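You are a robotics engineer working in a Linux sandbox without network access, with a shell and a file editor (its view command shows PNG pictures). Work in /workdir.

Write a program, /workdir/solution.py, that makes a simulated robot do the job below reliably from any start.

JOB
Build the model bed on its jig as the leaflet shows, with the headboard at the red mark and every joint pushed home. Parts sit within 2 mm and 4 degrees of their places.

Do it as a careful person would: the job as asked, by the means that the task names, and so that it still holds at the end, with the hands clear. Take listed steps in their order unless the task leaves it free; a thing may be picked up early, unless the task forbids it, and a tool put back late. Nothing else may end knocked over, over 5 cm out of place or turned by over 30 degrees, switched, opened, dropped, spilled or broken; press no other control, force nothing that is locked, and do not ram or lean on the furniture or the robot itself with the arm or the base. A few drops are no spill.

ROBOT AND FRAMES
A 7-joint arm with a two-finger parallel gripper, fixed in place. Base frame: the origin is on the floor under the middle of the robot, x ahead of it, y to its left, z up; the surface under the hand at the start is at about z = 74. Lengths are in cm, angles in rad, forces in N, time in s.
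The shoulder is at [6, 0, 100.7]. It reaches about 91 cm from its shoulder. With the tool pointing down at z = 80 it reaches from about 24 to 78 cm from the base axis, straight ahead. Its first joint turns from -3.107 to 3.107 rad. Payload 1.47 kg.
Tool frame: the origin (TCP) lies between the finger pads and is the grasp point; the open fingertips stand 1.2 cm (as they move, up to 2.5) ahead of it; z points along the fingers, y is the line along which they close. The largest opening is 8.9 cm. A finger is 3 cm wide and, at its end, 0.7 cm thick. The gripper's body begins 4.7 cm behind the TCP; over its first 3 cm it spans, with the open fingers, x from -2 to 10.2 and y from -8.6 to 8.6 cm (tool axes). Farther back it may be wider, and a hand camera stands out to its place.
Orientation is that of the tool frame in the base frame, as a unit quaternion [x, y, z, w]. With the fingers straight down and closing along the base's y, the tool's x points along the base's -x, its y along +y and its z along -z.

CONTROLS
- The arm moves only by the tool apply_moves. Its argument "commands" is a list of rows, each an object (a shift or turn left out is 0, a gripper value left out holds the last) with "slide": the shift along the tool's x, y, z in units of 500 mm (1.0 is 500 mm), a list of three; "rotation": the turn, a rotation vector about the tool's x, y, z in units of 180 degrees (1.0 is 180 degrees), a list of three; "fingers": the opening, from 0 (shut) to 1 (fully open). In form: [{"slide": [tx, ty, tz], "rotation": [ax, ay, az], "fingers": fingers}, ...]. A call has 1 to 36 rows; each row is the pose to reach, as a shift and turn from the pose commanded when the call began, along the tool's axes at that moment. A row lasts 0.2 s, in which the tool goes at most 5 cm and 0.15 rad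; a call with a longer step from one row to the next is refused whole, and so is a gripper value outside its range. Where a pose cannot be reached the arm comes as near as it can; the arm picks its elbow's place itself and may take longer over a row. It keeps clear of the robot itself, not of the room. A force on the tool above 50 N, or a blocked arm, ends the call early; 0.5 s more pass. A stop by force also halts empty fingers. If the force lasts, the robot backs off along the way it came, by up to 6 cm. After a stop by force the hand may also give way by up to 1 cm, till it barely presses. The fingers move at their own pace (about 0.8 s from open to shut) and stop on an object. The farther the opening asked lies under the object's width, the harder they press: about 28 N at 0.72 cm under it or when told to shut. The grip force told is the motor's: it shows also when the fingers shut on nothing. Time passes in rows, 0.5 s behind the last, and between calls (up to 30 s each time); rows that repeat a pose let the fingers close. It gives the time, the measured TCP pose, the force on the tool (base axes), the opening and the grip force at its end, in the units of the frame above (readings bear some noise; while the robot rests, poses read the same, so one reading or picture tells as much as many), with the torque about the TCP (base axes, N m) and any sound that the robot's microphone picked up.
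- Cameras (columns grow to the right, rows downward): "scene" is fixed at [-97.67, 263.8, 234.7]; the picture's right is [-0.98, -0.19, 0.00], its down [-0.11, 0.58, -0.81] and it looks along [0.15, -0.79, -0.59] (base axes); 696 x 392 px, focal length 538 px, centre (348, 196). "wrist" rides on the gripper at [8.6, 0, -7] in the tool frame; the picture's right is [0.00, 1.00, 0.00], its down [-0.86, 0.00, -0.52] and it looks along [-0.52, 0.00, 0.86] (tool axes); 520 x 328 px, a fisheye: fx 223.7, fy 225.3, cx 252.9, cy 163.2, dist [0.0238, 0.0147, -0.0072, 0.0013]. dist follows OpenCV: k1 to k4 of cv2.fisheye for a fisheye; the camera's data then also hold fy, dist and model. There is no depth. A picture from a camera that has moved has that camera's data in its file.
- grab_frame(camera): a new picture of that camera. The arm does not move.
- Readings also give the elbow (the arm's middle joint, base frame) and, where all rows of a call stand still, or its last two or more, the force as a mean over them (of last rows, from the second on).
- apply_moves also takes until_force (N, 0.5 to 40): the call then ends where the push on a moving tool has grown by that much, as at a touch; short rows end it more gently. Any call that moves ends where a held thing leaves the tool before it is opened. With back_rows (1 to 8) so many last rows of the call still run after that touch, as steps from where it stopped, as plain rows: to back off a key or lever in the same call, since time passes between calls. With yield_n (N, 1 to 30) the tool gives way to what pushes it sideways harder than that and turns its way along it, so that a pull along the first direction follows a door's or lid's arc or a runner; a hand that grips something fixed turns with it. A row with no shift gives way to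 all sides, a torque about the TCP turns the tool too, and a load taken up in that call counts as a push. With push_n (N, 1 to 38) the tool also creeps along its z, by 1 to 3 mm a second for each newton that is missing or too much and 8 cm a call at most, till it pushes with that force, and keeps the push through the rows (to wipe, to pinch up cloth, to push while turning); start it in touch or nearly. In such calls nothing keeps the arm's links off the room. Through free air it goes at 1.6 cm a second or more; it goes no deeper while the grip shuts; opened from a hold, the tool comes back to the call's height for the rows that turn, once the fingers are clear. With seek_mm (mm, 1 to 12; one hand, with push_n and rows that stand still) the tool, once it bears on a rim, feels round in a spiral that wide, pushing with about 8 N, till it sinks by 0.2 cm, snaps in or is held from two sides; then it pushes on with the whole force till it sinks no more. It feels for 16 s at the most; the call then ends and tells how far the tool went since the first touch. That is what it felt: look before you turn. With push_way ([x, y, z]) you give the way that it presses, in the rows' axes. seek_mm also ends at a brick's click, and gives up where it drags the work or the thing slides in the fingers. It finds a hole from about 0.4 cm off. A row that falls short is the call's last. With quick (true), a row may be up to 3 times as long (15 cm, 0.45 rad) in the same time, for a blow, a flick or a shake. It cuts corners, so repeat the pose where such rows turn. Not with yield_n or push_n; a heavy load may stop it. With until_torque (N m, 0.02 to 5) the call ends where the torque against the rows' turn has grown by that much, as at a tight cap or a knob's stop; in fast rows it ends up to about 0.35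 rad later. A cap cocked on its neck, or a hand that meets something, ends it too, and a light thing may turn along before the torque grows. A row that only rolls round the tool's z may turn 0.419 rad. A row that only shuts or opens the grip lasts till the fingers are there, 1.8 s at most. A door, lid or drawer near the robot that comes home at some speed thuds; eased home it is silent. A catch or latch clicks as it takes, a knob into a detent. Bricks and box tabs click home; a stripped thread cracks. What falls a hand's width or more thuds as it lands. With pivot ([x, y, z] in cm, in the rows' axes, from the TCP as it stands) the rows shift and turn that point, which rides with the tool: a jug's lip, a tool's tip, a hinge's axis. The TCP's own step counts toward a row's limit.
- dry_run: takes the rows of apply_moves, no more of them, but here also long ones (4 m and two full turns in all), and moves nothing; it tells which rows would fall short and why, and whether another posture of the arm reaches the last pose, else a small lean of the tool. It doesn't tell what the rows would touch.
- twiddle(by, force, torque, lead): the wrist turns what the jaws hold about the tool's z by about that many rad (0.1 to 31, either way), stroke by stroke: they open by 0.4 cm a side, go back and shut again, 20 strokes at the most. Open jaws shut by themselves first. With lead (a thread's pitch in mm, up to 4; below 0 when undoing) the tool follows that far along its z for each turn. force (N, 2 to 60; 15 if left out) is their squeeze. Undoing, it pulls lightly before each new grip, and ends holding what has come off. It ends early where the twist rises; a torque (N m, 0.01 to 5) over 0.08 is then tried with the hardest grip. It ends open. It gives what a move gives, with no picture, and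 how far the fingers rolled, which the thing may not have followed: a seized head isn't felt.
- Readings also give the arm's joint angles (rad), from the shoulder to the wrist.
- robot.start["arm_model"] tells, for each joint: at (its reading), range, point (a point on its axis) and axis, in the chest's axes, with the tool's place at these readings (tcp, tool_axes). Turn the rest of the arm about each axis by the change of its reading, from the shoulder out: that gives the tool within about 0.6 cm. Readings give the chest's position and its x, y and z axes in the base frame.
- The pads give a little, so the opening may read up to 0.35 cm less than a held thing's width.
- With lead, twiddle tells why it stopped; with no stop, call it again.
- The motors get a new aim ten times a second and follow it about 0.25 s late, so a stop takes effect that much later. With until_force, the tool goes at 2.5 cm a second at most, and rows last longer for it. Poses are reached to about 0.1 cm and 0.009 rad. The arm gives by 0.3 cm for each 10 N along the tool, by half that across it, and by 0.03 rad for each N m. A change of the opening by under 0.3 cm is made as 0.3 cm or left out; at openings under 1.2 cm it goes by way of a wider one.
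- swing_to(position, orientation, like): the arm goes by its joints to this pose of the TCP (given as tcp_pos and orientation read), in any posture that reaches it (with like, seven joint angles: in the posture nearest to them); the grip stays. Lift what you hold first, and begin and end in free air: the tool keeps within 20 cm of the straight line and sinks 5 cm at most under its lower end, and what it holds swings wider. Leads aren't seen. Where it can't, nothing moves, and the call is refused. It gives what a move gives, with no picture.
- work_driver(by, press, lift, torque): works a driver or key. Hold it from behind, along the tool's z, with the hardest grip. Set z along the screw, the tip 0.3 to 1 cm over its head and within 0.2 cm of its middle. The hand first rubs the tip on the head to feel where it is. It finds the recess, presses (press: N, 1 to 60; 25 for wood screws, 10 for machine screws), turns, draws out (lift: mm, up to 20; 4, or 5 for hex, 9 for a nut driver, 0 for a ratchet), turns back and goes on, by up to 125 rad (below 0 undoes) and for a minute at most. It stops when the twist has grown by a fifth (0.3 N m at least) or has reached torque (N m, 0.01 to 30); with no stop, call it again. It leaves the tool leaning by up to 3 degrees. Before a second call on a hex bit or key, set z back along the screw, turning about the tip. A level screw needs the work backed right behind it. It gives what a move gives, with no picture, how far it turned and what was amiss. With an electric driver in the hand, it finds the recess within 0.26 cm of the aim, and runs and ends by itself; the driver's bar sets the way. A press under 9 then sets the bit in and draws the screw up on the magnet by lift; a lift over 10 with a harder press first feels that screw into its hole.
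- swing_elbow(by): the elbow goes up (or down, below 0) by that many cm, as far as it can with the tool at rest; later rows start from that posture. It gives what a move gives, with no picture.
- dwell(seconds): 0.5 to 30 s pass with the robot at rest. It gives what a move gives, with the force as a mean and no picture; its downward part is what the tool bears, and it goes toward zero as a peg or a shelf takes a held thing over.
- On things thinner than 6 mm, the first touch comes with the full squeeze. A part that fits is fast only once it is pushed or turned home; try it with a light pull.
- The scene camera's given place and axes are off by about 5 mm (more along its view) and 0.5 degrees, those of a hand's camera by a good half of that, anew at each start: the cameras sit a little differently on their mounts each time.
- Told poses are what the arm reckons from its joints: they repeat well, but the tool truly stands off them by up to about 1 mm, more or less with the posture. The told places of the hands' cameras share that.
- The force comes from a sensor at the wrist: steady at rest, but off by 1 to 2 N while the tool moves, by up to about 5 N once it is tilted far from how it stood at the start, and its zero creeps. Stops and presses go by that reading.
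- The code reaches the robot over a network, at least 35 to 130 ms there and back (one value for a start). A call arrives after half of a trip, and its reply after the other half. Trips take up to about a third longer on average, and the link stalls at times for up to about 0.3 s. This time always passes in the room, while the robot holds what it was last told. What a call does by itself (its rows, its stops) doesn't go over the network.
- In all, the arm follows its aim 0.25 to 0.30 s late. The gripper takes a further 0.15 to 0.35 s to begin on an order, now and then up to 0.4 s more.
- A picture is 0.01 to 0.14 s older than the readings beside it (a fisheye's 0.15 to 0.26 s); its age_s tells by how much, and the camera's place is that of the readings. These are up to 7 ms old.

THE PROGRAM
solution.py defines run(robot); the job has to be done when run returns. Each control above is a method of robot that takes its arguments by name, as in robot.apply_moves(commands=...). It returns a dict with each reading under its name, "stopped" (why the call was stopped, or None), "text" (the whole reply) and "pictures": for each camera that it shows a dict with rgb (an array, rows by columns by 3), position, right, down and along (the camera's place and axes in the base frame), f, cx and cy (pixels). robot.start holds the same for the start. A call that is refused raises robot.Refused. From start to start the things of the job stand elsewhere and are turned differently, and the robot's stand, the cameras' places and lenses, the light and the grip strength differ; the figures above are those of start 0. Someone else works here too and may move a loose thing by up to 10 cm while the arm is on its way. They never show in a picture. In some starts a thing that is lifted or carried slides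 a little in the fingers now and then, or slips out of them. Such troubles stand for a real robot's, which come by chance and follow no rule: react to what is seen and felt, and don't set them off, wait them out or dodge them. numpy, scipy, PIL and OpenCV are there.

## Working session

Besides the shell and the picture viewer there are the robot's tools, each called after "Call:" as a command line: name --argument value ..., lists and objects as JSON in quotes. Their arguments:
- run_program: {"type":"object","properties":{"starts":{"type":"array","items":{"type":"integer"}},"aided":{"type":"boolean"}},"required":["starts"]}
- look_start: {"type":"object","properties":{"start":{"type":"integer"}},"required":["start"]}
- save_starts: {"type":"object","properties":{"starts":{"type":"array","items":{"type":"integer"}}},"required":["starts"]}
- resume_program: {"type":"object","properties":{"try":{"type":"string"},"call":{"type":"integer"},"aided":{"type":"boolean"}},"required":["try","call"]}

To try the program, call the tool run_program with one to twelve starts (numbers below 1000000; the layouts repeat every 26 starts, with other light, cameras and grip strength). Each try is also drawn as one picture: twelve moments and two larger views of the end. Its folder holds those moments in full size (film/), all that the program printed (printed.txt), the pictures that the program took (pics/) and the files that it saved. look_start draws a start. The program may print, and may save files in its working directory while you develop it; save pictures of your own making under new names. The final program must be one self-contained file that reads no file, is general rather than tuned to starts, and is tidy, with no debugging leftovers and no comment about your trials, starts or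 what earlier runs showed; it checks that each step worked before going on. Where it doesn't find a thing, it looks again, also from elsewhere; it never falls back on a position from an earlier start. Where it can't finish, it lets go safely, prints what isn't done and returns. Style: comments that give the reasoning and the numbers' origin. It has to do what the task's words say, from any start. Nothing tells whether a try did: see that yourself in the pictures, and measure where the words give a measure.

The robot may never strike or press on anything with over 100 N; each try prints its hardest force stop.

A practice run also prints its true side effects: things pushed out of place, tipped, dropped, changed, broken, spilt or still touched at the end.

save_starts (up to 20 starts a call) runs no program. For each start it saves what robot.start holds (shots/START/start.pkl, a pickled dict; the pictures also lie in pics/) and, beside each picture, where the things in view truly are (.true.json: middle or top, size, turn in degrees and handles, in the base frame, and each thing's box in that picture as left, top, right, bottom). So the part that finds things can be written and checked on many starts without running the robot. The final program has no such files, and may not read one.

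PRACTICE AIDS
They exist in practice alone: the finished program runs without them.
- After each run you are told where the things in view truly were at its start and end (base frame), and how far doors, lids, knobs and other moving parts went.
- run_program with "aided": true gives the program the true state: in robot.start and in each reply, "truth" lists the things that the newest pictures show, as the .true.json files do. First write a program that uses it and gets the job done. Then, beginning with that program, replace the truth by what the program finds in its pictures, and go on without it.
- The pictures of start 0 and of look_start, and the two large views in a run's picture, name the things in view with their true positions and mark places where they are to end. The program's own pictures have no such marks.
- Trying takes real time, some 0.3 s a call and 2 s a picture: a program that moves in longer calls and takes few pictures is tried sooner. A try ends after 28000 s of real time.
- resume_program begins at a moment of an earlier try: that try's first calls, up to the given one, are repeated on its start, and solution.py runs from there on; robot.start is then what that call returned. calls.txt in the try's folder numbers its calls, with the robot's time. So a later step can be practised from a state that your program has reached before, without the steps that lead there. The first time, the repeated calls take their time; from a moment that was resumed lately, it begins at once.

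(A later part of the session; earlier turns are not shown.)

Call:
run_program --starts '[1,4,5,8,10,12]'

```text
start 1: the program crashed; ended at 325 s after 202 calls; force stops 0; side effects: bed foot is still touched; picture: runs/015_start1/film.png
truly, at the start (base frame, cm): model leg middle [40.3, 42.3, 76.8], turned 160.0 degrees; model leg middle [36.4, 56.6, 76.8], turned -178.0 degrees; model leg middle [37.5, -3.2, 76.8], turned 68.0 degrees; model leg middle [36.3, -15.1, 76.8], turned 165.0 degrees; long side rail middle [38.5, 17.5, 75.3], turned 92.0 degrees; long side rail middle [43.8, 19.6, 75.3], turned -86.0 degrees; foot rail middle [56.1, -0.8, 75.3], turned -6.0 degrees; notched head rail middle [70.1, 36.6, 75.3], turned -4.0 degrees; centre beam middle [57.5, -5.2, 74.7], turned -1.0 degrees; model slat middle [62.8, -10.0, 74.5], turned 3.0 degrees; model slat middle [59.3, -15.1, 74.5], turned -4.0 degrees; model slat middle [56.4, -22.6, 74.5], turned -1.0 degrees; model slat middle [57.9, -27.6, 74.5], turned -180.0 degrees; model slat middle [66.0, 60.5, 74.5], turned 4.0 degrees; forked post middle [42.8, 52.6, 75.0], turned -8.0 degrees; forked post middle [44.0, -17.2, 75.0], turned -10.0 degrees
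truly, at the end (base frame, cm): model leg middle [67.3, 29.0, 77.8], turned 90.0 degrees; model leg middle [50.3, 29.0, 77.8], turned 90.0 degrees; model leg middle [67.3, 6.1, 77.8], turned 90.0 degrees; model leg middle [50.3, 6.0, 77.8], turned -180.0 degrees; long side rail middle [67.3, 17.6, 79.3], turned 90.0 degrees; long side rail middle [50.3, 17.5, 79.3], turned -90.0 degrees; foot rail middle [59.0, 6.0, 81.2], turned 0.0 degrees; notched head rail middle [70.1, 36.6, 75.3], turned -4.0 degrees; centre beam middle [57.5, -5.2, 74.7], turned -1.0 degrees; model slat middle [62.8, -10.0, 74.5], turned 3.0 degrees; model slat middle [59.3, -15.1, 74.5], turned -4.0 degrees; model slat middle [56.4, -22.6, 74.5], turned -1.0 degrees; model slat middle [57.9, -27.6, 74.5], turned -180.0 degrees; model slat middle [66.0, 60.5, 74.5], turned 4.0 degrees; forked post middle [42.8, 52.6, 75.0], turned -8.0 degrees; forked post middle [44.0, -17.2, 75.0], turned -10.0 degrees
foot leg, right: a part slipped out of the fingers
foot leg, right: the grip missed
foot rail: the part does not go in
Traceback (most recent call last):
  File "solution.py", line 1577, in run
    action()
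    ~~~~~~^^
  File "solution.py", line 1541, in build
    self.put_aside()
    ~~~~~~~~~~~~~~^^
  File "solution.py", line 1448, in put_aside
    for cost, place in sorted(places, key=lambda option: round(min(option[0], 99))):
                       ~~~~~~^^^^^^^^^^^^^^^^^^^^^^^^^^^^^^^^^^^^^^^^^^^^^^^^^^^^^^
  File "solution.py", line 1448, in <lambda>
    for cost, place in sorted(places, key=lambda option: round(min(option[0], 99))):
                                                         ~~~~~^^^^^^^^^^^^^^^^^^^^
TypeError: type numpy.ndarray doesn't define __round__ method

start 4: the program ran to its end; ended at 772 s after 486 calls; force stops 1, the hardest at 50 N; side effects: none; picture: runs/015_start4/film.png
truly, at the start (base frame, cm): model leg middle [37.3, 47.9, 76.8], turned 174.0 degrees; model leg middle [37.3, 41.9, 76.8], turned 162.0 degrees; model leg middle [32.6, 0.5, 76.8], turned -154.0 degrees; model leg middle [46.7, -14.5, 76.8], turned -161.0 degrees; long side rail middle [35.6, 22.4, 75.3], turned 83.0 degrees; long side rail middle [41.2, 23.5, 75.3], turned 87.0 degrees; foot rail middle [52.1, 2.9, 75.3], turned 0.0 degrees; notched head rail middle [55.8, 41.0, 75.3], turned 171.0 degrees; centre beam middle [51.0, -0.6, 74.7], turned 2.0 degrees; model slat middle [52.7, -5.5, 74.5], turned -2.0 degrees; model slat middle [63.6, -13.8, 74.5], turned -13.0 degrees; model slat middle [57.9, -22.4, 74.5], turned -1.0 degrees; model slat middle [54.6, -19.1, 74.5], turned 0.0 degrees; model slat middle [57.4, 66.5, 74.5], turned -6.0 degrees; forked post middle [37.8, 60.8, 75.0], turned -6.0 degrees; forked post middle [34.9, -11.5, 75.0], turned 7.0 degrees
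truly, at the end (base frame, cm): model leg middle [45.3, 11.0, 77.8], turned 90.0 degrees; model leg middle [62.3, 11.0, 77.8], turned 90.0 degrees; model leg middle [62.3, 34.0, 77.8], turned -180.0 degrees; model leg middle [45.3, 34.0, 77.8], turned 180.0 degrees; long side rail middle [62.3, 22.4, 79.3], turned 90.0 degrees; long side rail middle [45.3, 22.4, 79.3], turned -90.0 degrees; foot rail middle [53.9, 11.0, 79.3], turned 0.0 degrees; notched head rail middle [53.8, 34.0, 79.3], turned -180.0 degrees; centre beam middle [53.8, 22.4, 79.3], turned 90.0 degrees; model slat middle [53.9, 14.8, 80.5], turned 0.0 degrees; model slat middle [53.9, 18.6, 80.5], turned 0.0 degrees; model slat middle [53.9, 26.2, 80.5], turned 0.0 degrees; model slat middle [53.9, 22.4, 80.5], turned 0.0 degrees; model slat middle [54.5, 29.5, 80.6], turned 1.0 degrees; forked post middle [41.5, 2.0, 75.0], turned -96.0 degrees; forked post middle [42.7, -4.5, 75.0], turned 38.0 degrees
slat 5: the grip missed
right post: the robot refused a move: it found no way there; nothing moved
right post: the robot refused a move: it found no way there; nothing moved
right post: the robot refused a move: it found no way there; nothing moved
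right post: the robot refused a move: it found no way there; nothing moved
right post: the robot refused a move: it found no way there; nothing moved
right post: the robot refused a move: it found no way there; nothing moved
right post: the robot refused a move: it found no way there; nothing moved
right post: the robot refused a move: it found no way there; nothing moved
right post: the robot refused a move: it found no way there; nothing moved
right post: the robot refused a move: it found no way there; nothing moved
right post: the robot refused a move: it found no way there; nothing moved
right post: the robot refused a move: it found no way there; nothing moved
Not done: right post, left post, plank 1, plank 2, plank 3, cap

start 5: the program ran to its end; ended at 500 s after 308 calls; force stops 0; side effects: none; picture: runs/015_start5/film.png
truly, at the start (base frame, cm): model leg middle [52.3, 29.1, 76.8], turned -99.0 degrees; model leg middle [46.3, 36.9, 76.8], turned 98.0 degrees; model leg middle [52.6, -16.1, 76.8], turned -115.0 degrees; model leg middle [46.1, -10.0, 76.8], turned 45.0 degrees; long side rail middle [46.5, 10.2, 75.3], turned -90.0 degrees; long side rail middle [53.6, 5.8, 75.3], turned -92.0 degrees; foot rail middle [70.1, -9.9, 75.3], turned 2.0 degrees; notched head rail middle [68.0, 26.2, 75.3], turned -179.0 degrees; centre beam middle [68.6, -14.7, 74.7], turned 4.0 degrees; model slat middle [75.9, -20.0, 74.5], turned 5.0 degrees; model slat middle [67.9, -24.2, 74.5], turned 2.0 degrees; model slat middle [79.3, -32.6, 74.5], turned -90.0 degrees; model slat middle [64.1, -35.0, 74.5], turned 2.0 degrees; model slat middle [71.8, 51.1, 74.5], turned 9.0 degrees; forked post middle [50.0, 47.0, 75.0], turned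 -3.0 degrees; forked post middle [52.3, -25.3, 75.0], turned 34.0 degrees
truly, at the end (base frame, cm): model leg middle [60.3, 19.1, 77.8], turned -90.0 degrees; model leg middle [60.3, -3.9, 77.8], turned 90.0 degrees; model leg middle [77.3, -4.0, 77.8], turned -90.0 degrees; model leg middle [77.3, 19.0, 77.8], turned 90.0 degrees; long side rail middle [77.3, 7.5, 79.3], turned 90.0 degrees; long side rail middle [60.2, 7.6, 79.3], turned -90.0 degrees; foot rail middle [68.8, -3.9, 79.3], turned 0.0 degrees; notched head rail middle [68.7, 19.1, 79.3], turned 180.0 degrees; centre beam middle [68.8, 7.6, 79.3], turned 90.0 degrees; model slat middle [68.7, 7.5, 80.5], turned 0.0 degrees; model slat middle [68.8, 3.8, 80.5], turned 0.0 degrees; model slat middle [76.0, -31.1, 74.5], turned -89.0 degrees; model slat middle [68.8, 0.0, 80.5], turned 0.0 degrees; model slat middle [68.7, 11.4, 80.5], turned 0.0 degrees; forked post middle [50.0, 47.0, 75.0], turned -3.0 degrees; forked post middle [52.3, -25.3, 75.0], turned 34.0 degrees
right side rail: a part slipped out of the fingers
slat 1: a part slipped out of the fingers
slat 5: the slat cannot be gripped
slat 1: the slat cannot be gripped
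slat 1: the slat cannot be gripped
slat 1: the slat cannot be gripped
slat 1: the slat cannot be gripped
slat 1: the slat cannot be gripped
slat 1: the slat cannot be gripped
slat 1: the slat cannot be gripped
slat 1: the slat cannot be gripped
slat 1: the slat cannot be gripped
slat 1: the slat cannot be gripped
slat 1: the slat cannot be gripped
Not done: slat 1, slat 2, slat 5, right post, left post, plank 1, plank 2, plank 3, cap

start 8: the program crashed; ended at 500 s after 307 calls; force stops 0; side effects: bed post1 is still touched; picture: runs/015_start8/film.png
truly, at the start (base frame, cm): model leg middle [42.2, 45.9, 76.8], turned 141.0 degrees; model leg middle [43.2, 28.3, 76.8], turned 20.0 degrees; model leg middle [55.3, -38.0, 76.8], turned 151.0 degrees; model leg middle [54.8, -30.7, 76.8], turned -154.0 degrees; long side rail middle [41.2, -0.1, 75.3], turned 87.0 degrees; long side rail middle [49.2, 9.7, 75.3], turned -92.0 degrees; foot rail middle [66.9, -14.5, 75.3], turned 9.0 degrees; notched head rail middle [65.0, 20.5, 75.3], turned 178.0 degrees; centre beam middle [52.2, -21.0, 74.7], turned -2.0 degrees; model slat middle [61.6, -25.1, 74.5], turned -2.0 degrees; model slat middle [74.6, -30.6, 74.5], turned 180.0 degrees; model slat middle [69.3, -38.2, 74.5], turned -150.0 degrees; model slat middle [50.4, -43.8, 74.5], turned -6.0 degrees; model slat middle [69.8, 46.6, 74.5], turned 3.0 degrees; forked post middle [48.7, 39.5, 75.0], turned -2.0 degrees; forked post middle [45.6, -33.1, 75.0], turned 22.0 degrees
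truly, at the end (base frame, cm): model leg middle [72.3, -9.0, 77.8], turned 90.0 degrees; model leg middle [55.3, -9.0, 77.8], turned 0.0 degrees; model leg middle [72.3, 14.0, 77.8], turned -180.0 degrees; model leg middle [55.3, 14.0, 77.8], turned -90.0 degrees; long side rail middle [55.4, 2.5, 79.3], turned -90.0 degrees; long side rail middle [72.4, 2.5, 79.3], turned 90.0 degrees; foot rail middle [63.9, -9.0, 79.3], turned 0.0 degrees; notched head rail middle [63.9, 14.0, 79.3], turned -180.0 degrees; centre beam middle [63.8, 2.5, 79.3], turned 90.0 degrees; model slat middle [63.9, -5.1, 80.5], turned 0.0 degrees; model slat middle [63.9, 2.5, 80.5], turned 180.0 degrees; model slat middle [63.9, 6.3, 80.5], turned -180.0 degrees; model slat middle [63.9, -1.3, 80.5], turned 0.0 degrees; model slat middle [63.9, 10.1, 80.5], turned 180.0 degrees; forked post middle [70.1, 13.7, 88.6], turned -90.0 degrees; forked post middle [45.6, -33.1, 75.0], turned 22.0 degrees
slat 4: the grip missed
right post: the part has slid too far in the fingers
Traceback (most recent call last):
  File "solution.py", line 1577, in run
    action()
    ~~~~~~^^
  File "solution.py", line 1541, in build
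    self.put_aside()
    ~~~~~~~~~~~~~~^^
  File "solution.py", line 1448, in put_aside
    for cost, place in sorted(places, key=lambda option: round(min(option[0], 99))):
                       ~~~~~~^^^^^^^^^^^^^^^^^^^^^^^^^^^^^^^^^^^^^^^^^^^^^^^^^^^^^^
  File "solution.py", line 1448, in <lambda>
    for cost, place in sorted(places, key=lambda option: round(min(option[0], 99))):
                                                         ~~~~~^^^^^^^^^^^^^^^^^^^^
TypeError: type numpy.ndarray doesn't define __round__ method

start 10: the program ran to its end; ended at 658 s after 347 calls; force stops 0; side effects: none; picture: runs/015_start10/film.png
truly, at the start (base frame, cm): model leg middle [36.7, 44.6, 76.8], turned 121.0 degrees; model leg middle [32.9, 60.0, 76.8], turned -117.0 degrees; model leg middle [30.6, -6.1, 76.8], turned 98.0 degrees; model leg middle [30.5, -11.3, 76.8], turned -99.0 degrees; long side rail middle [33.1, 17.1, 75.3], turned 93.0 degrees; long side rail middle [40.0, 11.8, 75.3], turned -90.0 degrees; foot rail middle [61.2, -1.9, 75.3], turned -3.0 degrees; notched head rail middle [48.2, 36.0, 75.3], turned 179.0 degrees; centre beam middle [46.2, -6.2, 74.7], turned 0.0 degrees; model slat middle [57.4, -10.8, 74.5], turned -5.0 degrees; model slat middle [56.6, -15.5, 74.5], turned -2.0 degrees; model slat middle [55.4, -19.4, 74.5], turned 0.0 degrees; model slat middle [50.4, -27.7, 74.5], turned 42.0 degrees; model slat middle [54.8, 60.0, 74.5], turned 0.0 degrees; forked post middle [41.0, 56.4, 75.0], turned 3.0 degrees; forked post middle [37.5, -14.6, 75.0], turned 4.0 degrees
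truly, at the end (base frame, cm): model leg middle [62.3, 29.0, 77.8], turned 90.0 degrees; model leg middle [62.3, 6.0, 77.8], turned -180.0 degrees; model leg middle [45.3, 6.0, 77.8], turned -180.0 degrees; model leg middle [45.3, 29.0, 77.8], turned -90.0 degrees; long side rail middle [62.3, 17.6, 79.3], turned 90.0 degrees; long side rail middle [45.3, 17.5, 79.3], turned -90.0 degrees; foot rail middle [53.9, 5.5, 81.3], turned 0.0 degrees; notched head rail middle [53.8, 29.0, 79.3], turned -180.0 degrees; centre beam middle [53.8, 17.4, 80.5], turned 90.0 degrees; model slat middle [53.8, 10.0, 82.6], turned 0.0 degrees; model slat middle [53.9, 13.7, 82.1], turned 0.0 degrees; model slat middle [53.8, 21.3, 81.3], turned 0.0 degrees; model slat middle [53.8, 17.5, 81.7], turned 0.0 degrees; model slat middle [53.8, 25.1, 80.9], turned 0.0 degrees; forked post middle [63.5, 29.0, 81.6], turned -94.0 degrees; forked post middle [37.5, -14.6, 75.0], turned 4.0 degrees
right post: the part does not sit right
centre beam: the robot refused a move: -3.030601133946565 is not a number from -3 to 3
foot leg, right: the robot refused a move: -3.028830986101558 is not a number from -3 to 3
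foot leg, right: the robot refused a move: -3.028830986101558 is not a number from -3 to 3
foot leg, right: the robot refused a move: -3.028830986101558 is not a number from -3 to 3
foot leg, right: the robot refused a move: -3.028830986101558 is not a number from -3 to 3
foot leg, right: the robot refused a move: -3.028830986101558 is not a number from -3 to 3
foot leg, right: the robot refused a move: -3.028830986101558 is not a number from -3 to 3
foot leg, right: the robot refused a move: -3.028830986101558 is not a number from -3 to 3
foot leg, right: the robot refused a move: -3.028830986101558 is not a number from -3 to 3
foot leg, right: the robot refused a move: -3.028830986101558 is not a number from -3 to 3
foot leg, right: the robot refused a move: -3.028830986101558 is not a number from -3 to 3
foot leg, right: the robot refused a move: -3.028830986101558 is not a number from -3 to 3
foot leg, right: the robot refused a move: -3.028830986101558 is not a number from -3 to 3
Not done: foot leg, right, head leg, right, foot leg, left, head leg, left, right side rail, left side rail, foot rail, head rail, centre beam, slat 1, slat 2, slat 3, slat 4, slat 5, right post, left post, plank 1, plank 2, plank 3, cap

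start 12: the program crashed; ended at 336 s after 207 calls; force stops 0; side effects: bed slat1 is still touched; picture: runs/015_start12/film.png
truly, at the start (base frame, cm): model leg middle [42.8, 36.6, 76.8], turned -140.0 degrees; model leg middle [41.9, 49.2, 76.8], turned 131.0 degrees; model leg middle [46.7, -13.2, 76.8], turned -117.0 degrees; model leg middle [41.8, -20.5, 76.8], turned -32.0 degrees; long side rail middle [42.5, 16.5, 75.3], turned 96.0 degrees; long side rail middle [47.6, 16.0, 75.3], turned -91.0 degrees; foot rail middle [57.4, -6.2, 75.3], turned 5.0 degrees; notched head rail middle [65.5, 30.8, 75.3], turned 177.0 degrees; centre beam middle [64.2, -10.4, 74.7], turned 0.0 degrees; model slat middle [64.9, -15.6, 74.5], turned 1.0 degrees; model slat middle [62.1, -20.3, 74.5], turned 0.0 degrees; model slat middle [73.0, -23.8, 74.5], turned -179.0 degrees; model slat middle [67.1, -31.9, 74.5], turned 34.0 degrees; model slat middle [73.1, 53.8, 74.5], turned 1.0 degrees; forked post middle [48.2, 51.1, 75.0], turned -4.0 degrees; forked post middle [47.9, -26.4, 75.0], turned 11.0 degrees
truly, at the end (base frame, cm): model leg middle [72.3, 24.0, 77.8], turned -180.0 degrees; model leg middle [55.3, 24.0, 77.8], turned 90.0 degrees; model leg middle [55.3, 1.0, 77.8], turned -90.0 degrees; model leg middle [72.3, 1.0, 77.8], turned 0.0 degrees; long side rail middle [72.4, 12.5, 79.3], turned 90.0 degrees; long side rail middle [55.4, 12.5, 79.3], turned -90.0 degrees; foot rail middle [63.9, 1.0, 79.3], turned 0.0 degrees; notched head rail middle [63.9, 24.0, 79.3], turned -180.0 degrees; centre beam middle [63.9, 12.4, 79.3], turned 90.0 degrees; model slat middle [63.8, 4.8, 82.3], turned 0.0 degrees; model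 slat middle [62.1, -20.3, 74.5], turned 0.0 degrees; model slat middle [73.0, -23.8, 74.5], turned -179.0 degrees; model slat middle [67.1, -31.9, 74.5], turned 34.0 degrees; forked post middle [48.2, 51.1, 75.0], turned -4.0 degrees; forked post middle [47.9, -26.4, 75.0], turned 11.0 degrees; cherry plank middle [62.5, 35.1, 75.2], turned -6.0 degrees
head leg, right: the grip missed
slat 1: the part has slid too far in the fingers
Traceback (most recent call last):
  File "solution.py", line 1577, in run
    action()
    ~~~~~~^^
  File "solution.py", line 1541, in build
    self.put_aside()
    ~~~~~~~~~~~~~~^^
  File "solution.py", line 1448, in put_aside
    for cost, place in sorted(places, key=lambda option: round(min(option[0], 99))):
                       ~~~~~~^^^^^^^^^^^^^^^^^^^^^^^^^^^^^^^^^^^^^^^^^^^^^^^^^^^^^^
  File "solution.py", line 1448, in <lambda>
    for cost, place in sorted(places, key=lambda option: round(min(option[0], 99))):
                                                         ~~~~~^^^^^^^^^^^^^^^^^^^^
TypeError: type numpy.ndarray doesn't define __round__ method
```

```bash
cd /workdir
grep -v checkpoint runs/015_start1/log.txt | cut -c1-220
```

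```text
survey 20
survey [58.833 17.548 74.009 -0.003  0.001  1.572] [ 8.803 -0.033 -7.067]
foot leg, right 44.6
  see leg True ev 92/124 62/78
   [v1 call 39]
 pick leg cost 0.1 tilt 0.00 moved [-0.005  0.008 -0.001] None w 3.2 28.5 [ 0.051 -0.058 -0.013]
   [v2 call 43]
  hand [-0.113  0.077  0.026  0.007  0.007  0.001] work [0. 0. 0.] ev 54/86 44/56
  DROP leg stopped in row 7: the held thing left the tool; the commanded pose is now the measured one 0.0 [47.8  -7.43 87.99] 79.1
 TROUBLE a part slipped out of the fingers
foot leg, right 80.5
   [v3 call 47]
   [v4 call 49]
   [v5 call 51]
   [v6 call 53]
   [v7 call 55]
 find again [47.626 -7.441 85.923] []
foot leg, right 94.1
  see leg True ev 101/124 64/78
   [v8 call 57]
 pick leg cost 0.1 tilt 0.00 moved [-0.027  0.11   0.003] None w 0.0 23.0 [ 0.002 -0.033  0.015]
 TROUBLE the grip missed
foot leg, right 107.6
   [v9 call 64]
   [v10 call 66]
   [v11 call 68]
   [v12 call 70]
   [v13 call 72]
  FORGET leg [ 40.749 -12.146  76.751] ev 33/524 12/353
 find again [ 40.749 -12.146  76.751] []
foot leg, right 120.4
  see leg True ev 97/124 56/78
   [v14 call 74]
 pick leg cost 0.1 tilt 0.00 moved [0.057 0.027 0.002] None w 3.2 27.5 [-0.008  0.047 -0.019]
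   [v15 call 78]
  hand [-0.149 -0.009  0.019  0.005  0.017  0.004] work [-0.052  0.059  0.041] ev 55/86 44/56
   [v16 call 80]
  hand [ 0.055 -0.004 -0.032 -0.002 -0.001  0.002] work [-0.028  0.058  0.064] ev 60/86 43/56
  align 1 [-0.005 -0.008 -0.039  0.001 -0.005  0.002]
  lower stopped in row 6:  [-0.005  0.011  0.491  0.003 -0.005  0.002] [-0.4 -0.6 -0.1]
  WIGGLE 0.4807374347044657 [-3.5 -0.7  4.8]
   [v17 call 85]
  hand [ 0.01   0.002 -0.012 -0.001 -0.001  0.001] work [-0.072  0.026  0.001] ev 58/86 42/56
  align 0 [ 0.047 -0.03   0.125 -0.002 -0.003  0.001]
  lower stopped in row 6:  [ 0.026 -0.031  0.516  0.    -0.003  0.001] [ 0.  -1.1 -0.5]
  WIGGLE 0.17608708715691535 [-2.7 -0.6  0.6]
  lower stopped in row 4:  [ 0.027 -0.029 -0.074 -0.002 -0.003  0.001] [-0.9 -0.5 -0.1]
   [v18 call 91]
  measure leg 1 [-0.029  0.008 -0.121] 0.018 ev 97/120 54/68
head leg, right 150.6
  see leg True ev 101/124 60/78
   [v19 call 93]
 pick leg cost 0.1 tilt 0.00 moved [-0.084  0.034 -0.003] None w 3.2 28.1 [ 0.001 -0.045  0.036]
   [v20 call 97]
  hand [-0.032  0.044 -0.101 -0.007  0.019  0.   ] work [ 0.048 -0.126  0.02 ] ev 57/86 41/54
   [v21 call 99]
  hand [ 0.049 -0.001 -0.03   0.004 -0.003 -0.   ] work [-0.038  0.01   0.075] ev 61/86 39/54
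  align 1 [ 0.016  0.039 -0.045  0.008  0.001  0.003]
  lower stopped in row 8:  [ 0.006 -0.     0.005  0.006  0.001  0.003] [ 0.3 -0.6  0.1]
   [v22 call 104]
  measure leg 1 [-0.062  0.002 -0.159] 0.013 ev 96/120 57/68
foot leg, left 172.0
  see leg True ev 99/124 61/78
   [v23 call 106]
 pick leg cost 0.1 tilt 0.00 moved [-0.055  0.136 -0.003] None w 3.2 28.1 [0.077 0.008 0.055]
   [v24 call 110]
  hand [-0.037  0.029 -0.081  0.002  0.007  0.001] work [0. 0. 0.] ev 61/86 45/56
   [v25 call 112]
  hand [ 0.018 -0.001  0.003 -0.003  0.011  0.001] work [-0.003  0.047  0.069] ev 57/86 42/56
  align 1 [-0.011 -0.057  0.023 -0.003 -0.001 -0.002]
  lower stopped in row 5:  [ 0.047 -0.098  0.623 -0.003 -0.001  0.   ] [-0.4 -0.4  0.1]
  WIGGLE 0.5132845069834957 [-5.3 -0.6  8.2]
   [v26 call 117]
  hand [-0.034  0.007  0.011  0.    -0.001 -0.001] work [-0.001  0.056  0.061] ev 59/86 41/56
  align 0 [-0.002 -0.027  0.02  -0.002 -0.002 -0.   ]
  lower stopped in row 5:  [ 0.008  0.012  0.55  -0.002 -0.002 -0.   ] [-0.3 -0.6  0. ]
  WIGGLE 0.5110399951109912 [-5.5 -1.1  8.2]
   [v27 call 121]
  hand [ 0.004  0.    -0.014 -0.     0.001 -0.001] work [0.032 0.026 0.077] ev 58/86 40/56
  align 0 [ 0.017 -0.022 -0.011 -0.003 -0.001 -0.   ]
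  lower stopped in row 5:  [ 0.057 -0.063  0.639 -0.003 -0.001 -0.   ] [-0.2 -0.2  0.2]
  WIGGLE 0.22965218581936142 [-2.6 -1.3  0.2]
  lower stopped in row 5:  [-0.001  0.098 -0.131 -0.001  0.001 -0.002] [-2.9 -0.2  1.3]
   [v28 call 127]
  measure leg 1 [-0.067  0.007 -0.143] 0.010 ev 92/120 56/68
head leg, left 208.2
  see leg True ev 103/124 63/78
   [v29 call 129]
 pick leg cost 0.1 tilt 0.01 moved [ 0.103 -0.117  0.014] None w 3.2 27.9 [0.057 0.084 0.09 ]
   [v30 call 133]
  hand [-0.02   0.097 -0.096  0.01   0.002 -0.   ] work [0. 0. 0.] ev 60/86 43/56
   [v31 call 135]
  hand [ 0.03   0.01  -0.018  0.005  0.006 -0.001] work [-0.005 -0.123  0.021] ev 58/86 43/56
  align 2 [-0.003 -0.045 -0.053  0.002 -0.001  0.   ]
  lower stopped in row 5:  [ 0.046 -0.015  0.677  0.002 -0.001  0.   ] [ 0.1 -0.3  0.4]
  WIGGLE 0.34648894394281626 [-1.5  1.5  0.1]
  lower stopped in row 5:  [ 0.117  0.065  0.007  0.002 -0.003  0.   ] [-0.5  0.8  0.1]
   [v32 call 143]
  measure leg 1 [-0.051  0.003 -0.112] 0.008 ev 97/120 55/68
right side rail 236.7
  see side rail True ev 186/210 61/72
   [v33 call 145]
 pick side rail cost 0.2 tilt 0.00 moved [ 0.123 -0.083  0.001] None w 1.19 27.8 [-0.051 -0.011 -0.011]
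   [v34 call 149]
  hand [-0.05  -0.03  -0.021 -0.001 -0.007  0.005] work [ 0.08   0.065 -0.004] ev 73/88 27/31
   [v35 call 151]
  hand [ 0.023  0.005 -0.026 -0.005  0.008  0.   ] work [-0.022 -0.002 -0.004] ev 72/88 27/31
  align 2 [-0.008 -0.032  0.046 -0.004 -0.     0.001]
  lower stopped in row 15: [ 0.091 -0.022  0.077 -0.004 -0.003  0.001] [ 0.2 -0.7  0.6]
   [v36 call 157]
  measure side rail 1 [0.011 0.035 0.012] 0.015 ev 176/210 57/72
left side rail 259.8
  see side rail True ev 190/210 59/72
   [v37 call 159]
 pick side rail cost 0.2 tilt 0.01 moved [-0.022  0.022  0.002] None w 1.19 28.1 [ 0.046 -0.018  0.009]
   [v38 call 163]
  hand [-0.018  0.09  -0.064  0.002 -0.011  0.005] work [ 0.069  0.055 -0.039] ev 61/70 19/23
   [v39 call 165]
  hand [ 0.    -0.004  0.     0.004  0.001 -0.001] work [-0.015  0.085  0.059] ev 60/70 19/23
  align 3 [-0.007 -0.045  0.008 -0.006  0.    -0.002]
  lower stopped in row 15: [ 0.023 -0.035 -0.022 -0.006  0.    -0.002] [-0.3 -0.4  0.5]
   [v40 call 173]
  measure side rail 1 [-0.014  0.009  0.008] 0.006 ev 168/186 48/62
foot rail 282.1
  see foot rail True ev 134/150 18/22
   [v41 call 175]
 pick foot rail cost 0.1 tilt 0.00 moved [0.046 0.064 0.   ] None w 1.19 28.2 [ 0.017 -0.013 -0.006]
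   [v42 call 179]
  hand [-0.201  0.016  0.052  0.001  0.006  0.004] work [-0.029  0.01   0.089] ev 46/50 5/6
   [v43 call 181]
  hand [-0.062  0.007  0.054  0.001  0.007 -0.   ] work [-0.053  0.017  0.052] ev 43/50 5/6
  align 2 [ 0.029 -0.    -0.062 -0.002  0.005  0.002]
  lower stopped in row 11: [ 0.022  0.014  1.045 -0.    -0.005  0.   ] [-0.5 -0.3  0.5]
  WIGGLE 1.0651601668742074 [-1.9 -0.3  6.6]
   [v44 call 187]
  hand [ 0.055  0.002 -0.048  0.001  0.014  0.001] work [-0.011  0.016  0.033] ev 43/49 4/5
  align 2 [ 0.037 -0.03  -0.061 -0.005  0.006 -0.002]
  lower stopped in row 6:  [ 0.135 -0.028  1.111 -0.003 -0.006 -0.001] [-0.5 -0.6  0.7]
  WIGGLE 1.0820851264004006 [-1.3 -0.8  5.5]
   [v45 call 193]
  hand [-0.045  0.005  0.021  0.     0.022 -0.001] work [-0.004  0.03   0.025] ev 44/49 4/5
  align 1 [ 0.011  0.023 -0.038 -0.001 -0.     0.   ]
  lower stopped in row 5:  [ 0.006  0.016  1.07   0.001 -0.008  0.   ] [-0.8 -0.7  0.5]
  WIGGLE 1.0615219303686132 [-4.5 -0.9  6.5]
   [v46 call 198]
  hand [-0.074 -0.002 -0.006  0.     0.02   0.   ] work [0.029 0.036 0.069] ev 48/53 5/5
  align 1 [-0.05  -0.002 -0.029 -0.004 -0.002  0.001]
  lower stopped in row 6:  [-0.01  -0.006  1.058 -0.004 -0.008  0.001] [-0.9 -0.3  0.5]
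  WIGGLE 1.0105003369582732 [-3.6 -0.5  6.1]
 TROUBLE the part does not go in
foot rail 325.3
```

```bash
cd /workdir && grep -v "checkpoint\|^   \[v" runs/015_start10/log.txt | cut -c1-200 | awk '/^foot rail/{p=1} p' | head -150
```

```text
foot rail 221.2
  see foot rail True ev 124/150 22/26
 pick foot rail cost 0.1 tilt 0.00 moved [-0.108  0.031 -0.001] None w 1.21 27.8 [-0.018 -0.014  0.038]
  hand [-0.016  0.051 -0.028 -0.    -0.008  0.   ] work [-0.101 -0.015  0.05 ] ev 48/52 5/6
  hand [-0.026  0.003  0.038 -0.001  0.01  -0.   ] work [-0.134  0.013  0.032] ev 49/53 5/6
  align 2 [-0.024  0.014 -0.005 -0.002  0.005 -0.004]
  lower stopped in row 15: [ 0.012 -0.016 -0.065 -0.002  0.003 -0.002] [-0.2 -0.1  0.7]
  measure foot rail 1 [ 0.012 -0.001 -0.05 ] 0.006 ev 126/150 23/26
head rail 244.3
  see head rail True ev 126/146 49/58
 pick head rail cost 0.1 tilt 0.00 moved [ 0.052 -0.065 -0.002] None w 1.21 27.9 [ 0.107 -0.003  0.019]
  hand [ 0.008  0.052 -0.048  0.001 -0.003  0.001] work [-0.068 -0.046  0.039] ev 49/52 27/32
  hand [ 0.004 -0.015 -0.006  0.002  0.     0.002] work [-0.102 -0.038  0.047] ev 45/50 29/32
  align 1 [ 0.025 -0.005  0.01   0.001 -0.002  0.003]
  lower stopped in row 15: [ 0.025 -0.045  0.01   0.001 -0.002  0.003] [-0.5 -0.3  1.2]
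  measure head rail 1 [-0.039  0.021 -0.072] 0.009 ev 119/145 43/52
centre beam 265.2
  see beam True ev 147/154 8/8
 pick beam cost 0.5 tilt 0.15 moved [0.055 0.028 0.001] None w 1.21 27.7 [-0.01   0.023  0.011]
  hand [ 0.034  0.026 -0.09  -0.    -0.027  0.   ] work [-0.002 -0.044  0.066] ev 51/52 4/4
  hand [ 0.037 -0.005  0.163  0.001 -0.002 -0.001] work [-0.022  0.076  0.079] ev 46/54 4/4
  align 3 [-0.028 -0.035 -0.017  0.006  0.004 -0.001]
  lower stopped in row 14: [-0.054 -0.086 -0.131  0.003  0.009  0.002] [-0.6  0.4  1.8]
  measure beam 1 [-0.018 -0.017 -0.057] 0.010 ev 132/154 6/8
slat 1 289.2
  see slat True ev 109/114 14/21
 pick slat cost 0.1 tilt 0.00 moved [ 0.009  0.01  -0.001] None w 1.61 27.8 [-0.03   0.031 -0.006]
  hand [-0.044  0.007 -0.019 -0.    -0.003  0.   ] work [-0.055 -0.042  0.045] ev 60/63 14/21
  hand [ 0.054  0.    -0.015  0.001 -0.01   0.001] work [ 0.002 -0.067  0.041] ev 54/63 15/21
  align 1 [ 0.018 -0.012 -0.06   0.001  0.     0.   ]
  lower stopped in row 7:  [ 0.014 -0.012 -0.03   0.001 -0.006  0.   ] [0.  0.3 0.6]
  measure slat 1 [ 0.003 -0.002 -0.013] 0.009 ev 99/114 15/21
slat 2 309.1
  see slat True ev 109/114 15/21
 pick slat cost 0.1 tilt 0.00 moved [-0.017 -0.053  0.001] None w 1.61 27.9 [-0.08   0.024  0.046]
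  hand [-0.039  0.011 -0.038  0.    -0.002  0.002] work [-0.042 -0.015  0.053] ev 60/63 14/21
  hand [ 0.068 -0.013 -0.042  0.    -0.015  0.003] work [-0.001 -0.079  0.065] ev 54/66 15/21
  align 2 [-0.042 -0.018  0.026  0.006  0.006  0.004]
  lower stopped in row 7:  [-0.061 -0.034 -0.035  0.004 -0.002  0.004] [-0.5  0.2  2.1]
  measure slat 1 [ 0.059 -0.002  0.005] 0.005 ev 100/114 12/16
slat 3 329.8
  see slat True ev 109/114 15/21
 pick slat cost 0.2 tilt 0.00 moved [ 0.003 -0.009 -0.001] None w 1.61 27.6 [ 0.     0.039 -0.006]
  hand [ 0.007  0.01  -0.024 -0.     0.001  0.   ] work [0. 0. 0.] ev 60/64 14/21
  hand [ 0.098  0.005 -0.07   0.    -0.021 -0.001] work [ 0.009 -0.064  0.072] ev 50/62 15/21
  align 1 [-0.004  0.039  0.056  0.001 -0.007 -0.001]
  lower stopped in row 6:  [-0.065 -0.026  0.216 -0.001  0.001  0.001] [-0.7  0.1  0.8]
  WIGGLE 0.07544616198725862 [-1.6 -0.3  3.9]
  lower stopped in row 4:  [-0.085  0.004 -0.014 -0.001 -0.003  0.001] [-0.8  0.   1.2]
  measure slat 1 [-0.04  -0.012 -0.076] 0.002 ev 101/114 10/16
slat 4 354.1
  see slat True ev 109/114 15/21
 pick slat cost 0.1 tilt 0.00 moved [-0.04 -0.   -0.  ] None w 1.61 27.9 [-0.014  0.035  0.022]
  hand [ 0.031  0.001 -0.035  0.    -0.    -0.   ] work [-0.033  0.03   0.031] ev 60/63 15/21
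  hand [ 0.067 -0.003 -0.001  0.    -0.007  0.001] work [-0.011 -0.067  0.075] ev 56/63 15/21
  align 1 [-0.016 -0.    -0.023 -0.002  0.002 -0.003]
  lower stopped in row 7:  [-0.055 -0.    -0.074 -0.002 -0.006 -0.003] [0.  0.1 0.2]
  measure slat 1 [-0.002  0.018 -0.043] 0.002 ev 103/114 10/16
slat 5 374.3
  see slat True ev 107/114 9/10
 pick slat cost 1.7 tilt 0.30 moved [-0.011 -0.114 -0.002] None w 1.61 28.2 [0.001 0.007 0.043]
  hand [ 0.157  0.028 -0.082  0.003 -0.013 -0.003] work [0. 0. 0.] ev 69/71 10/10
  hand [-0.04  -0.    -0.013 -0.001  0.01   0.   ] work [ 0.014 -0.047  0.077] ev 60/70 7/7
  align 3 [ 0.016  0.01   0.028  0.005  0.    -0.004]
  lower stopped in row 6:  [-0.061 -0.03  -0.024  0.005  0.002 -0.004] [0.  0.2 1.4]
  measure slat 1 [-0.036  0.019 -0.018] 0.012 ev 106/114 7/12
right post 396.5
  see post True ev 182/200 38/63
 pick post cost 3.6 tilt 0.75 moved [ 0.006 -0.024  0.   ] None w 2.39 28.0 [-0.07  -0.023  0.052]
  hand [ 0.071 -0.015 -0.014  0.011  0.002  0.   ] work [0. 0. 0.] ev 103/138 21/43
  hand [ 0.014 -0.011 -0.02  -0.     0.001  0.004] work [-0.055  0.142 -0.001] ev 104/138 28/43
  lower stopped in row 4:  [ 0.02   0.033  0.099  0.    -0.002 -0.002] [-0.1  0.1  0.6]
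  see post True ev 162/190 59/73
 pick post cost 0.1 tilt 0.00 moved [0.112 0.056 0.002] None w 2.39 28.0 [-0.001  0.004 -0.018]
  hand [-0.157  0.026  0.081  0.     0.016  0.   ] work [-0.155  0.449 -0.319] ev 118/160 47/56
  hand [ 0.001  0.004 -0.01   0.002 -0.001 -0.   ] work [-0.282 -0.262 -0.594] ev 119/160 43/56
  align 3 [ 0.027  0.006  0.629 -0.001 -0.003  0.003]
  lower stopped in row 14: [ 0.017 -0.025  0.724 -0.001 -0.005  0.003] [ 0.  -0.2 -0.1]
  WIGGLE 0.050169372364067044 [ 0.2 -0.1  0.3]
  lower stopped in row 4:  [ 0.07  -0.023  0.313 -0.001 -0.005  0.003] [-0.2 -0.4  0.8]
  measure post 1 [0.086 0.104 0.004] 0.008 ev 65/171 23/60
  measure beam 5 [ 0.05   1.477 -0.271] 0.003 ev 180/566 40/116
  UNSEATED centre beam
  measure slat 5 [-1.081  0.034  0.08 ] 0.030 ev 204/518 43/76
  UNSEATED slat 1
  measure slat 5 [-1.099  0.129 -0.02 ] 0.059 ev 154/538 39/84
  UNSEATED slat 2
  measure slat 5 [-1.105  0.123 -0.063] 0.006 ev 275/645 35/96
  UNSEATED slat 3
  measure slat 5 [-1.104 -0.266 -0.02 ] 0.015 ev 334/753 30/100
  UNSEATED slat 4
  measure slat 5 [-1.136 -0.124  0.074] 0.007 ev 254/740 33/85
  UNSEATED slat 5
  measure post 5 [ 0.012  0.033 -0.932] 0.017 ev 156/940 72/231
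  UNSEATED right post
 TROUBLE the part does not sit right
centre beam 463.9
  measure leg 5 [0.032 0.051 2.154] 0.008 ev 27/263 38/202
  UNSEATED foot leg, right
  measure leg 5 [-0.01  -0.043 -0.444] 0.017 ev 124/686 86/441
  UNSEATED head leg, right
  measure leg 5 [-0.054 -0.121  0.092] 0.014 ev 42/233 53/158
  UNSEATED foot leg, left
  measure leg 5 [-0.022  0.054  2.155] 0.020 ev 12/155 20/108
  UNSEATED head leg, left
  measure side rail 5 [-0.075 -1.372  0.068] 0.007 ev 230/1098 72/444
  UNSEATED right side rail
  measure side rail 5 [0.004 0.816 0.061] 0.003 ev 65/301 25/156
  UNSEATED left side rail
  measure foot rail 5 [-1.994  0.117 -0.092] 0.007 ev 50/456 20/173
  UNSEATED foot rail
  measure head rail 5 [ 1.95  -0.109  0.022] 0.019 ev 125/683 81/436
  UNSEATED head rail
 find again [60.406 30.216 85.978] ['leg', 'leg', 'leg', 'leg', 'side rail', 'foot rail', 'head rail', 'beam', 'slat', 'slat', 'slat', 'slat', 'slat', 'post']
 find again [60.406 30.216 85.978] ['leg', 'leg', 'leg', 'leg', 'side rail', 'foot rail', 'head rail', 'beam', 'slat', 'slat', 'slat', 'slat', 'slat', 'post']
 find again [60.406 30.216 85.978] ['leg', 'leg', 'leg', 'leg', 'side rail', 'foot rail', 'head rail', 'beam', 'slat', 'slat', 'slat', 'slat', 'slat', 'post']
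 find again [60.406 30.216 85.978] ['leg', 'leg', 'leg', 'leg', 'side rail', 'foot rail', 'head rail', 'beam', 'slat', 'slat', 'slat', 'slat', 'slat', 'post']
 find again [60.406 30.216 85.978] ['leg', 'leg', 'leg', 'leg', 'side rail', 'foot rail', 'head rail', 'beam', 'slat', 'slat', 'slat', 'slat', 'slat', 'post']
 TROUBLE the robot refused a move: -3.030601133946565 is not a number from -3 to 3
foot leg, right 624.9
 TROUBLE the robot refused a move: -3.028830986101558 is not a number from -3 to 3
foot leg, right 624.9
 TROUBLE the robot refused a move: -3.028830986101558 is not a number from -3 to 3
foot leg, right 624.9
 TROUBLE the robot refused a move: -3.028830986101558 is not a number from -3 to 3
foot leg, right 624.9
 TROUBLE the robot refused a move: -3.028830986101558 is not a number from -3 to 3
foot leg, right 624.9
 TROUBLE the robot refused a move: -3.028830986101558 is not a number from -3 to 3
foot leg, right 624.9
 TROUBLE the robot refused a move: -3.028830986101558 is not a number from -3 to 3
foot leg, right 624.9
 TROUBLE the robot refused a move: -3.028830986101558 is not a number from -3 to 3
foot leg, right 624.9
 TROUBLE the robot refused a move: -3.028830986101558 is not a number from -3 to 3
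foot leg, right 624.9
 TROUBLE the robot refused a move: -3.028830986101558 is not a number from -3 to 3
foot leg, right 624.9
 TROUBLE the robot refused a move: -3.028830986101558 is not a number from -3 to 3
foot leg, right 624.9
 TROUBLE the robot refused a move: -3.028830986101558 is not a number from -3 to 3
foot leg, right 624.9
 TROUBLE the robot refused a move: -3.028830986101558 is not a number from -3 to 3
```

```bash
cd /workdir && awk '/^right post/{p=1} p' runs/015_start10/log.txt | head -30 | cut -c1-160; cat dev/sn.py; cat dev/ck.py; ls runs/015_start10 | head -5; ls runs/015_start10/film
```

```text
right post 396.5
   <checkpoint step call 243>
  see post True ev 182/200 38/63
   [v59 call 245]
 pick post cost 3.6 tilt 0.75 moved [ 0.006 -0.024  0.   ] None w 2.39 28.0 [-0.07  -0.023  0.052]
   [v60 call 249]
  hand [ 0.071 -0.015 -0.014  0.011  0.002  0.   ] work [0. 0. 0.] ev 103/138 21/43
   [v61 call 251]
  hand [ 0.014 -0.011 -0.02  -0.     0.001  0.004] work [-0.055  0.142 -0.001] ev 104/138 28/43
  lower stopped in row 4:  [ 0.02   0.033  0.099  0.    -0.002 -0.002] [-0.1  0.1  0.6]
  see post True ev 162/190 59/73
   [v62 call 257]
 pick post cost 0.1 tilt 0.00 moved [0.112 0.056 0.002] None w 2.39 28.0 [-0.001  0.004 -0.018]
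   [v63 call 261]
  hand [-0.157  0.026  0.081  0.     0.016  0.   ] work [-0.155  0.449 -0.319] ev 118/160 47/56
   [v64 call 263]
  hand [ 0.001  0.004 -0.01   0.002 -0.001 -0.   ] work [-0.282 -0.262 -0.594] ev 119/160 43/56
  align 3 [ 0.027  0.006  0.629 -0.001 -0.003  0.003]
   <checkpoint hover call 267>
  lower stopped in row 14: [ 0.017 -0.025  0.724 -0.001 -0.005  0.003] [ 0.  -0.2 -0.1]
  WIGGLE 0.050169372364067044 [ 0.2 -0.1  0.3]
  lower stopped in row 4:  [ 0.07  -0.023  0.313 -0.001 -0.005  0.003] [-0.2 -0.4  0.8]
   [v65 call 273]
  measure post 1 [0.086 0.104 0.004] 0.008 ev 65/171 23/60
   [v66 call 275]
   [v67 call 277]
   [v68 call 279]
   [v69 call 281]
   [v70 call 283]
  measure beam 5 [ 0.05   1.477 -0.271] 0.003 ev 180/566 40/116
exec(open('/workdir/dev/common.py').read())
def load_snap(d,n):
    im,tool,mount,op,T=pickle.load(open(f'{d}/v{n:03d}.pkl','rb'))
    c=pickle.load(open(sorted(glob.glob(d+'/c0*.pkl'))[0],'rb'))
    cam=Camera.__new__(Camera); cam.__dict__.update(c['cam']); cam.mount=mount
    return View(cam,im,tool,op),[Thing(*t) for t in T]
if __name__=='__main__':
    d=glob.glob('/workdir/runs/'+sys.argv[1]+'*')[0]; I=[]
    sc=float(os.environ.get('SC',1.5))
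    for n in sys.argv[2:]:
        v,T=load_snap(d,abs(int(n))); im=draw(v,T if int(n)>0 else [],sc=sc); cv2.putText(im,n,(5,25),0,.8,(0,255,255),2); I.append(im)
    sheet(I,min(len(I),int(1600/520/sc)))
exec(open('/workdir/dev/common.py').read())
class FakeArm(Arm):
    def __init__(s,c):
        s.kinematics=Kinematics.__new__(Kinematics); s.kinematics.__dict__.update(c['kin']); s.read(c['reply']); s.aim=c['aim']
def load_ck(run,n):
    d=glob.glob('/workdir/runs/'+run)[0]
    c=pickle.load(open(f'{d}/c{n:04d}.pkl','rb'))
    b=Builder.__new__(Builder); T=lambda t:None if t is None else Thing(*t)
    b.jig=T(c['jig']); b.loose=[T(t) for t in c['loose']]; b.built={k:T(t) for k,t in c['built'].items()}; b.held=T(c['held']); b.hold=c['hold']
    b.reseated=collections.Counter(); b.width=c.get('width'); b.lost_at=c.get('lost_at')
    b.arm=FakeArm(c); b.camera=Camera.__new__(Camera); b.camera.__dict__.update(c['cam']); b.surveyed=c['surveyed']
    b.room=Room.__new__(Room); b.room.__dict__.update(dict(np.load(d+'/room.npz'))); b.planner=Planner(b.arm,b.room,b.jig)
    return b
def changes(run,lim=0.5):
    d=glob.glob('/workdir/runs/'+run)[0]; prev=None
    for f in sorted(glob.glob(d+'/c0*.pkl')):
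        c=pickle.load(open(f,'rb')); L=[Thing(*t) for t in c['loose']]
        if prev is not None:
            for t in L:
                same=[p for p in prev if p.kind==t.kind]
                if not same: print(f[-8:],'new',t.kind,t.centre); continue
                p=min(same,key=lambda p:np.linalg.norm(p.centre-t.centre))
                if np.linalg.norm(p.centre-t.centre)>lim:
                    gone=[q.centre for q in same if min(np.linalg.norm(q.centre-u.centre) for u in L if u.kind==t.kind)>lim]
                    print(f[-8:],t.kind,gone,'->',t.centre,twist(t.pose)[3:])
        prev=L
c0037.pkl
c0047.pkl
c0051.pkl
c0057.pkl
c0066.pkl
00_0s.png
01_25s.png
02_74s.png
03_98s.png
04_130s.png
05_170s.png
06_218s.png
07_271s.png
08_339s.png
09_424s.png
10_550s.png
11_658s.png
```

```bash
cd /workdir && python3 dev/sn.py 015_start10 59 61 62 63 64 66
```

```text
(no output)
```

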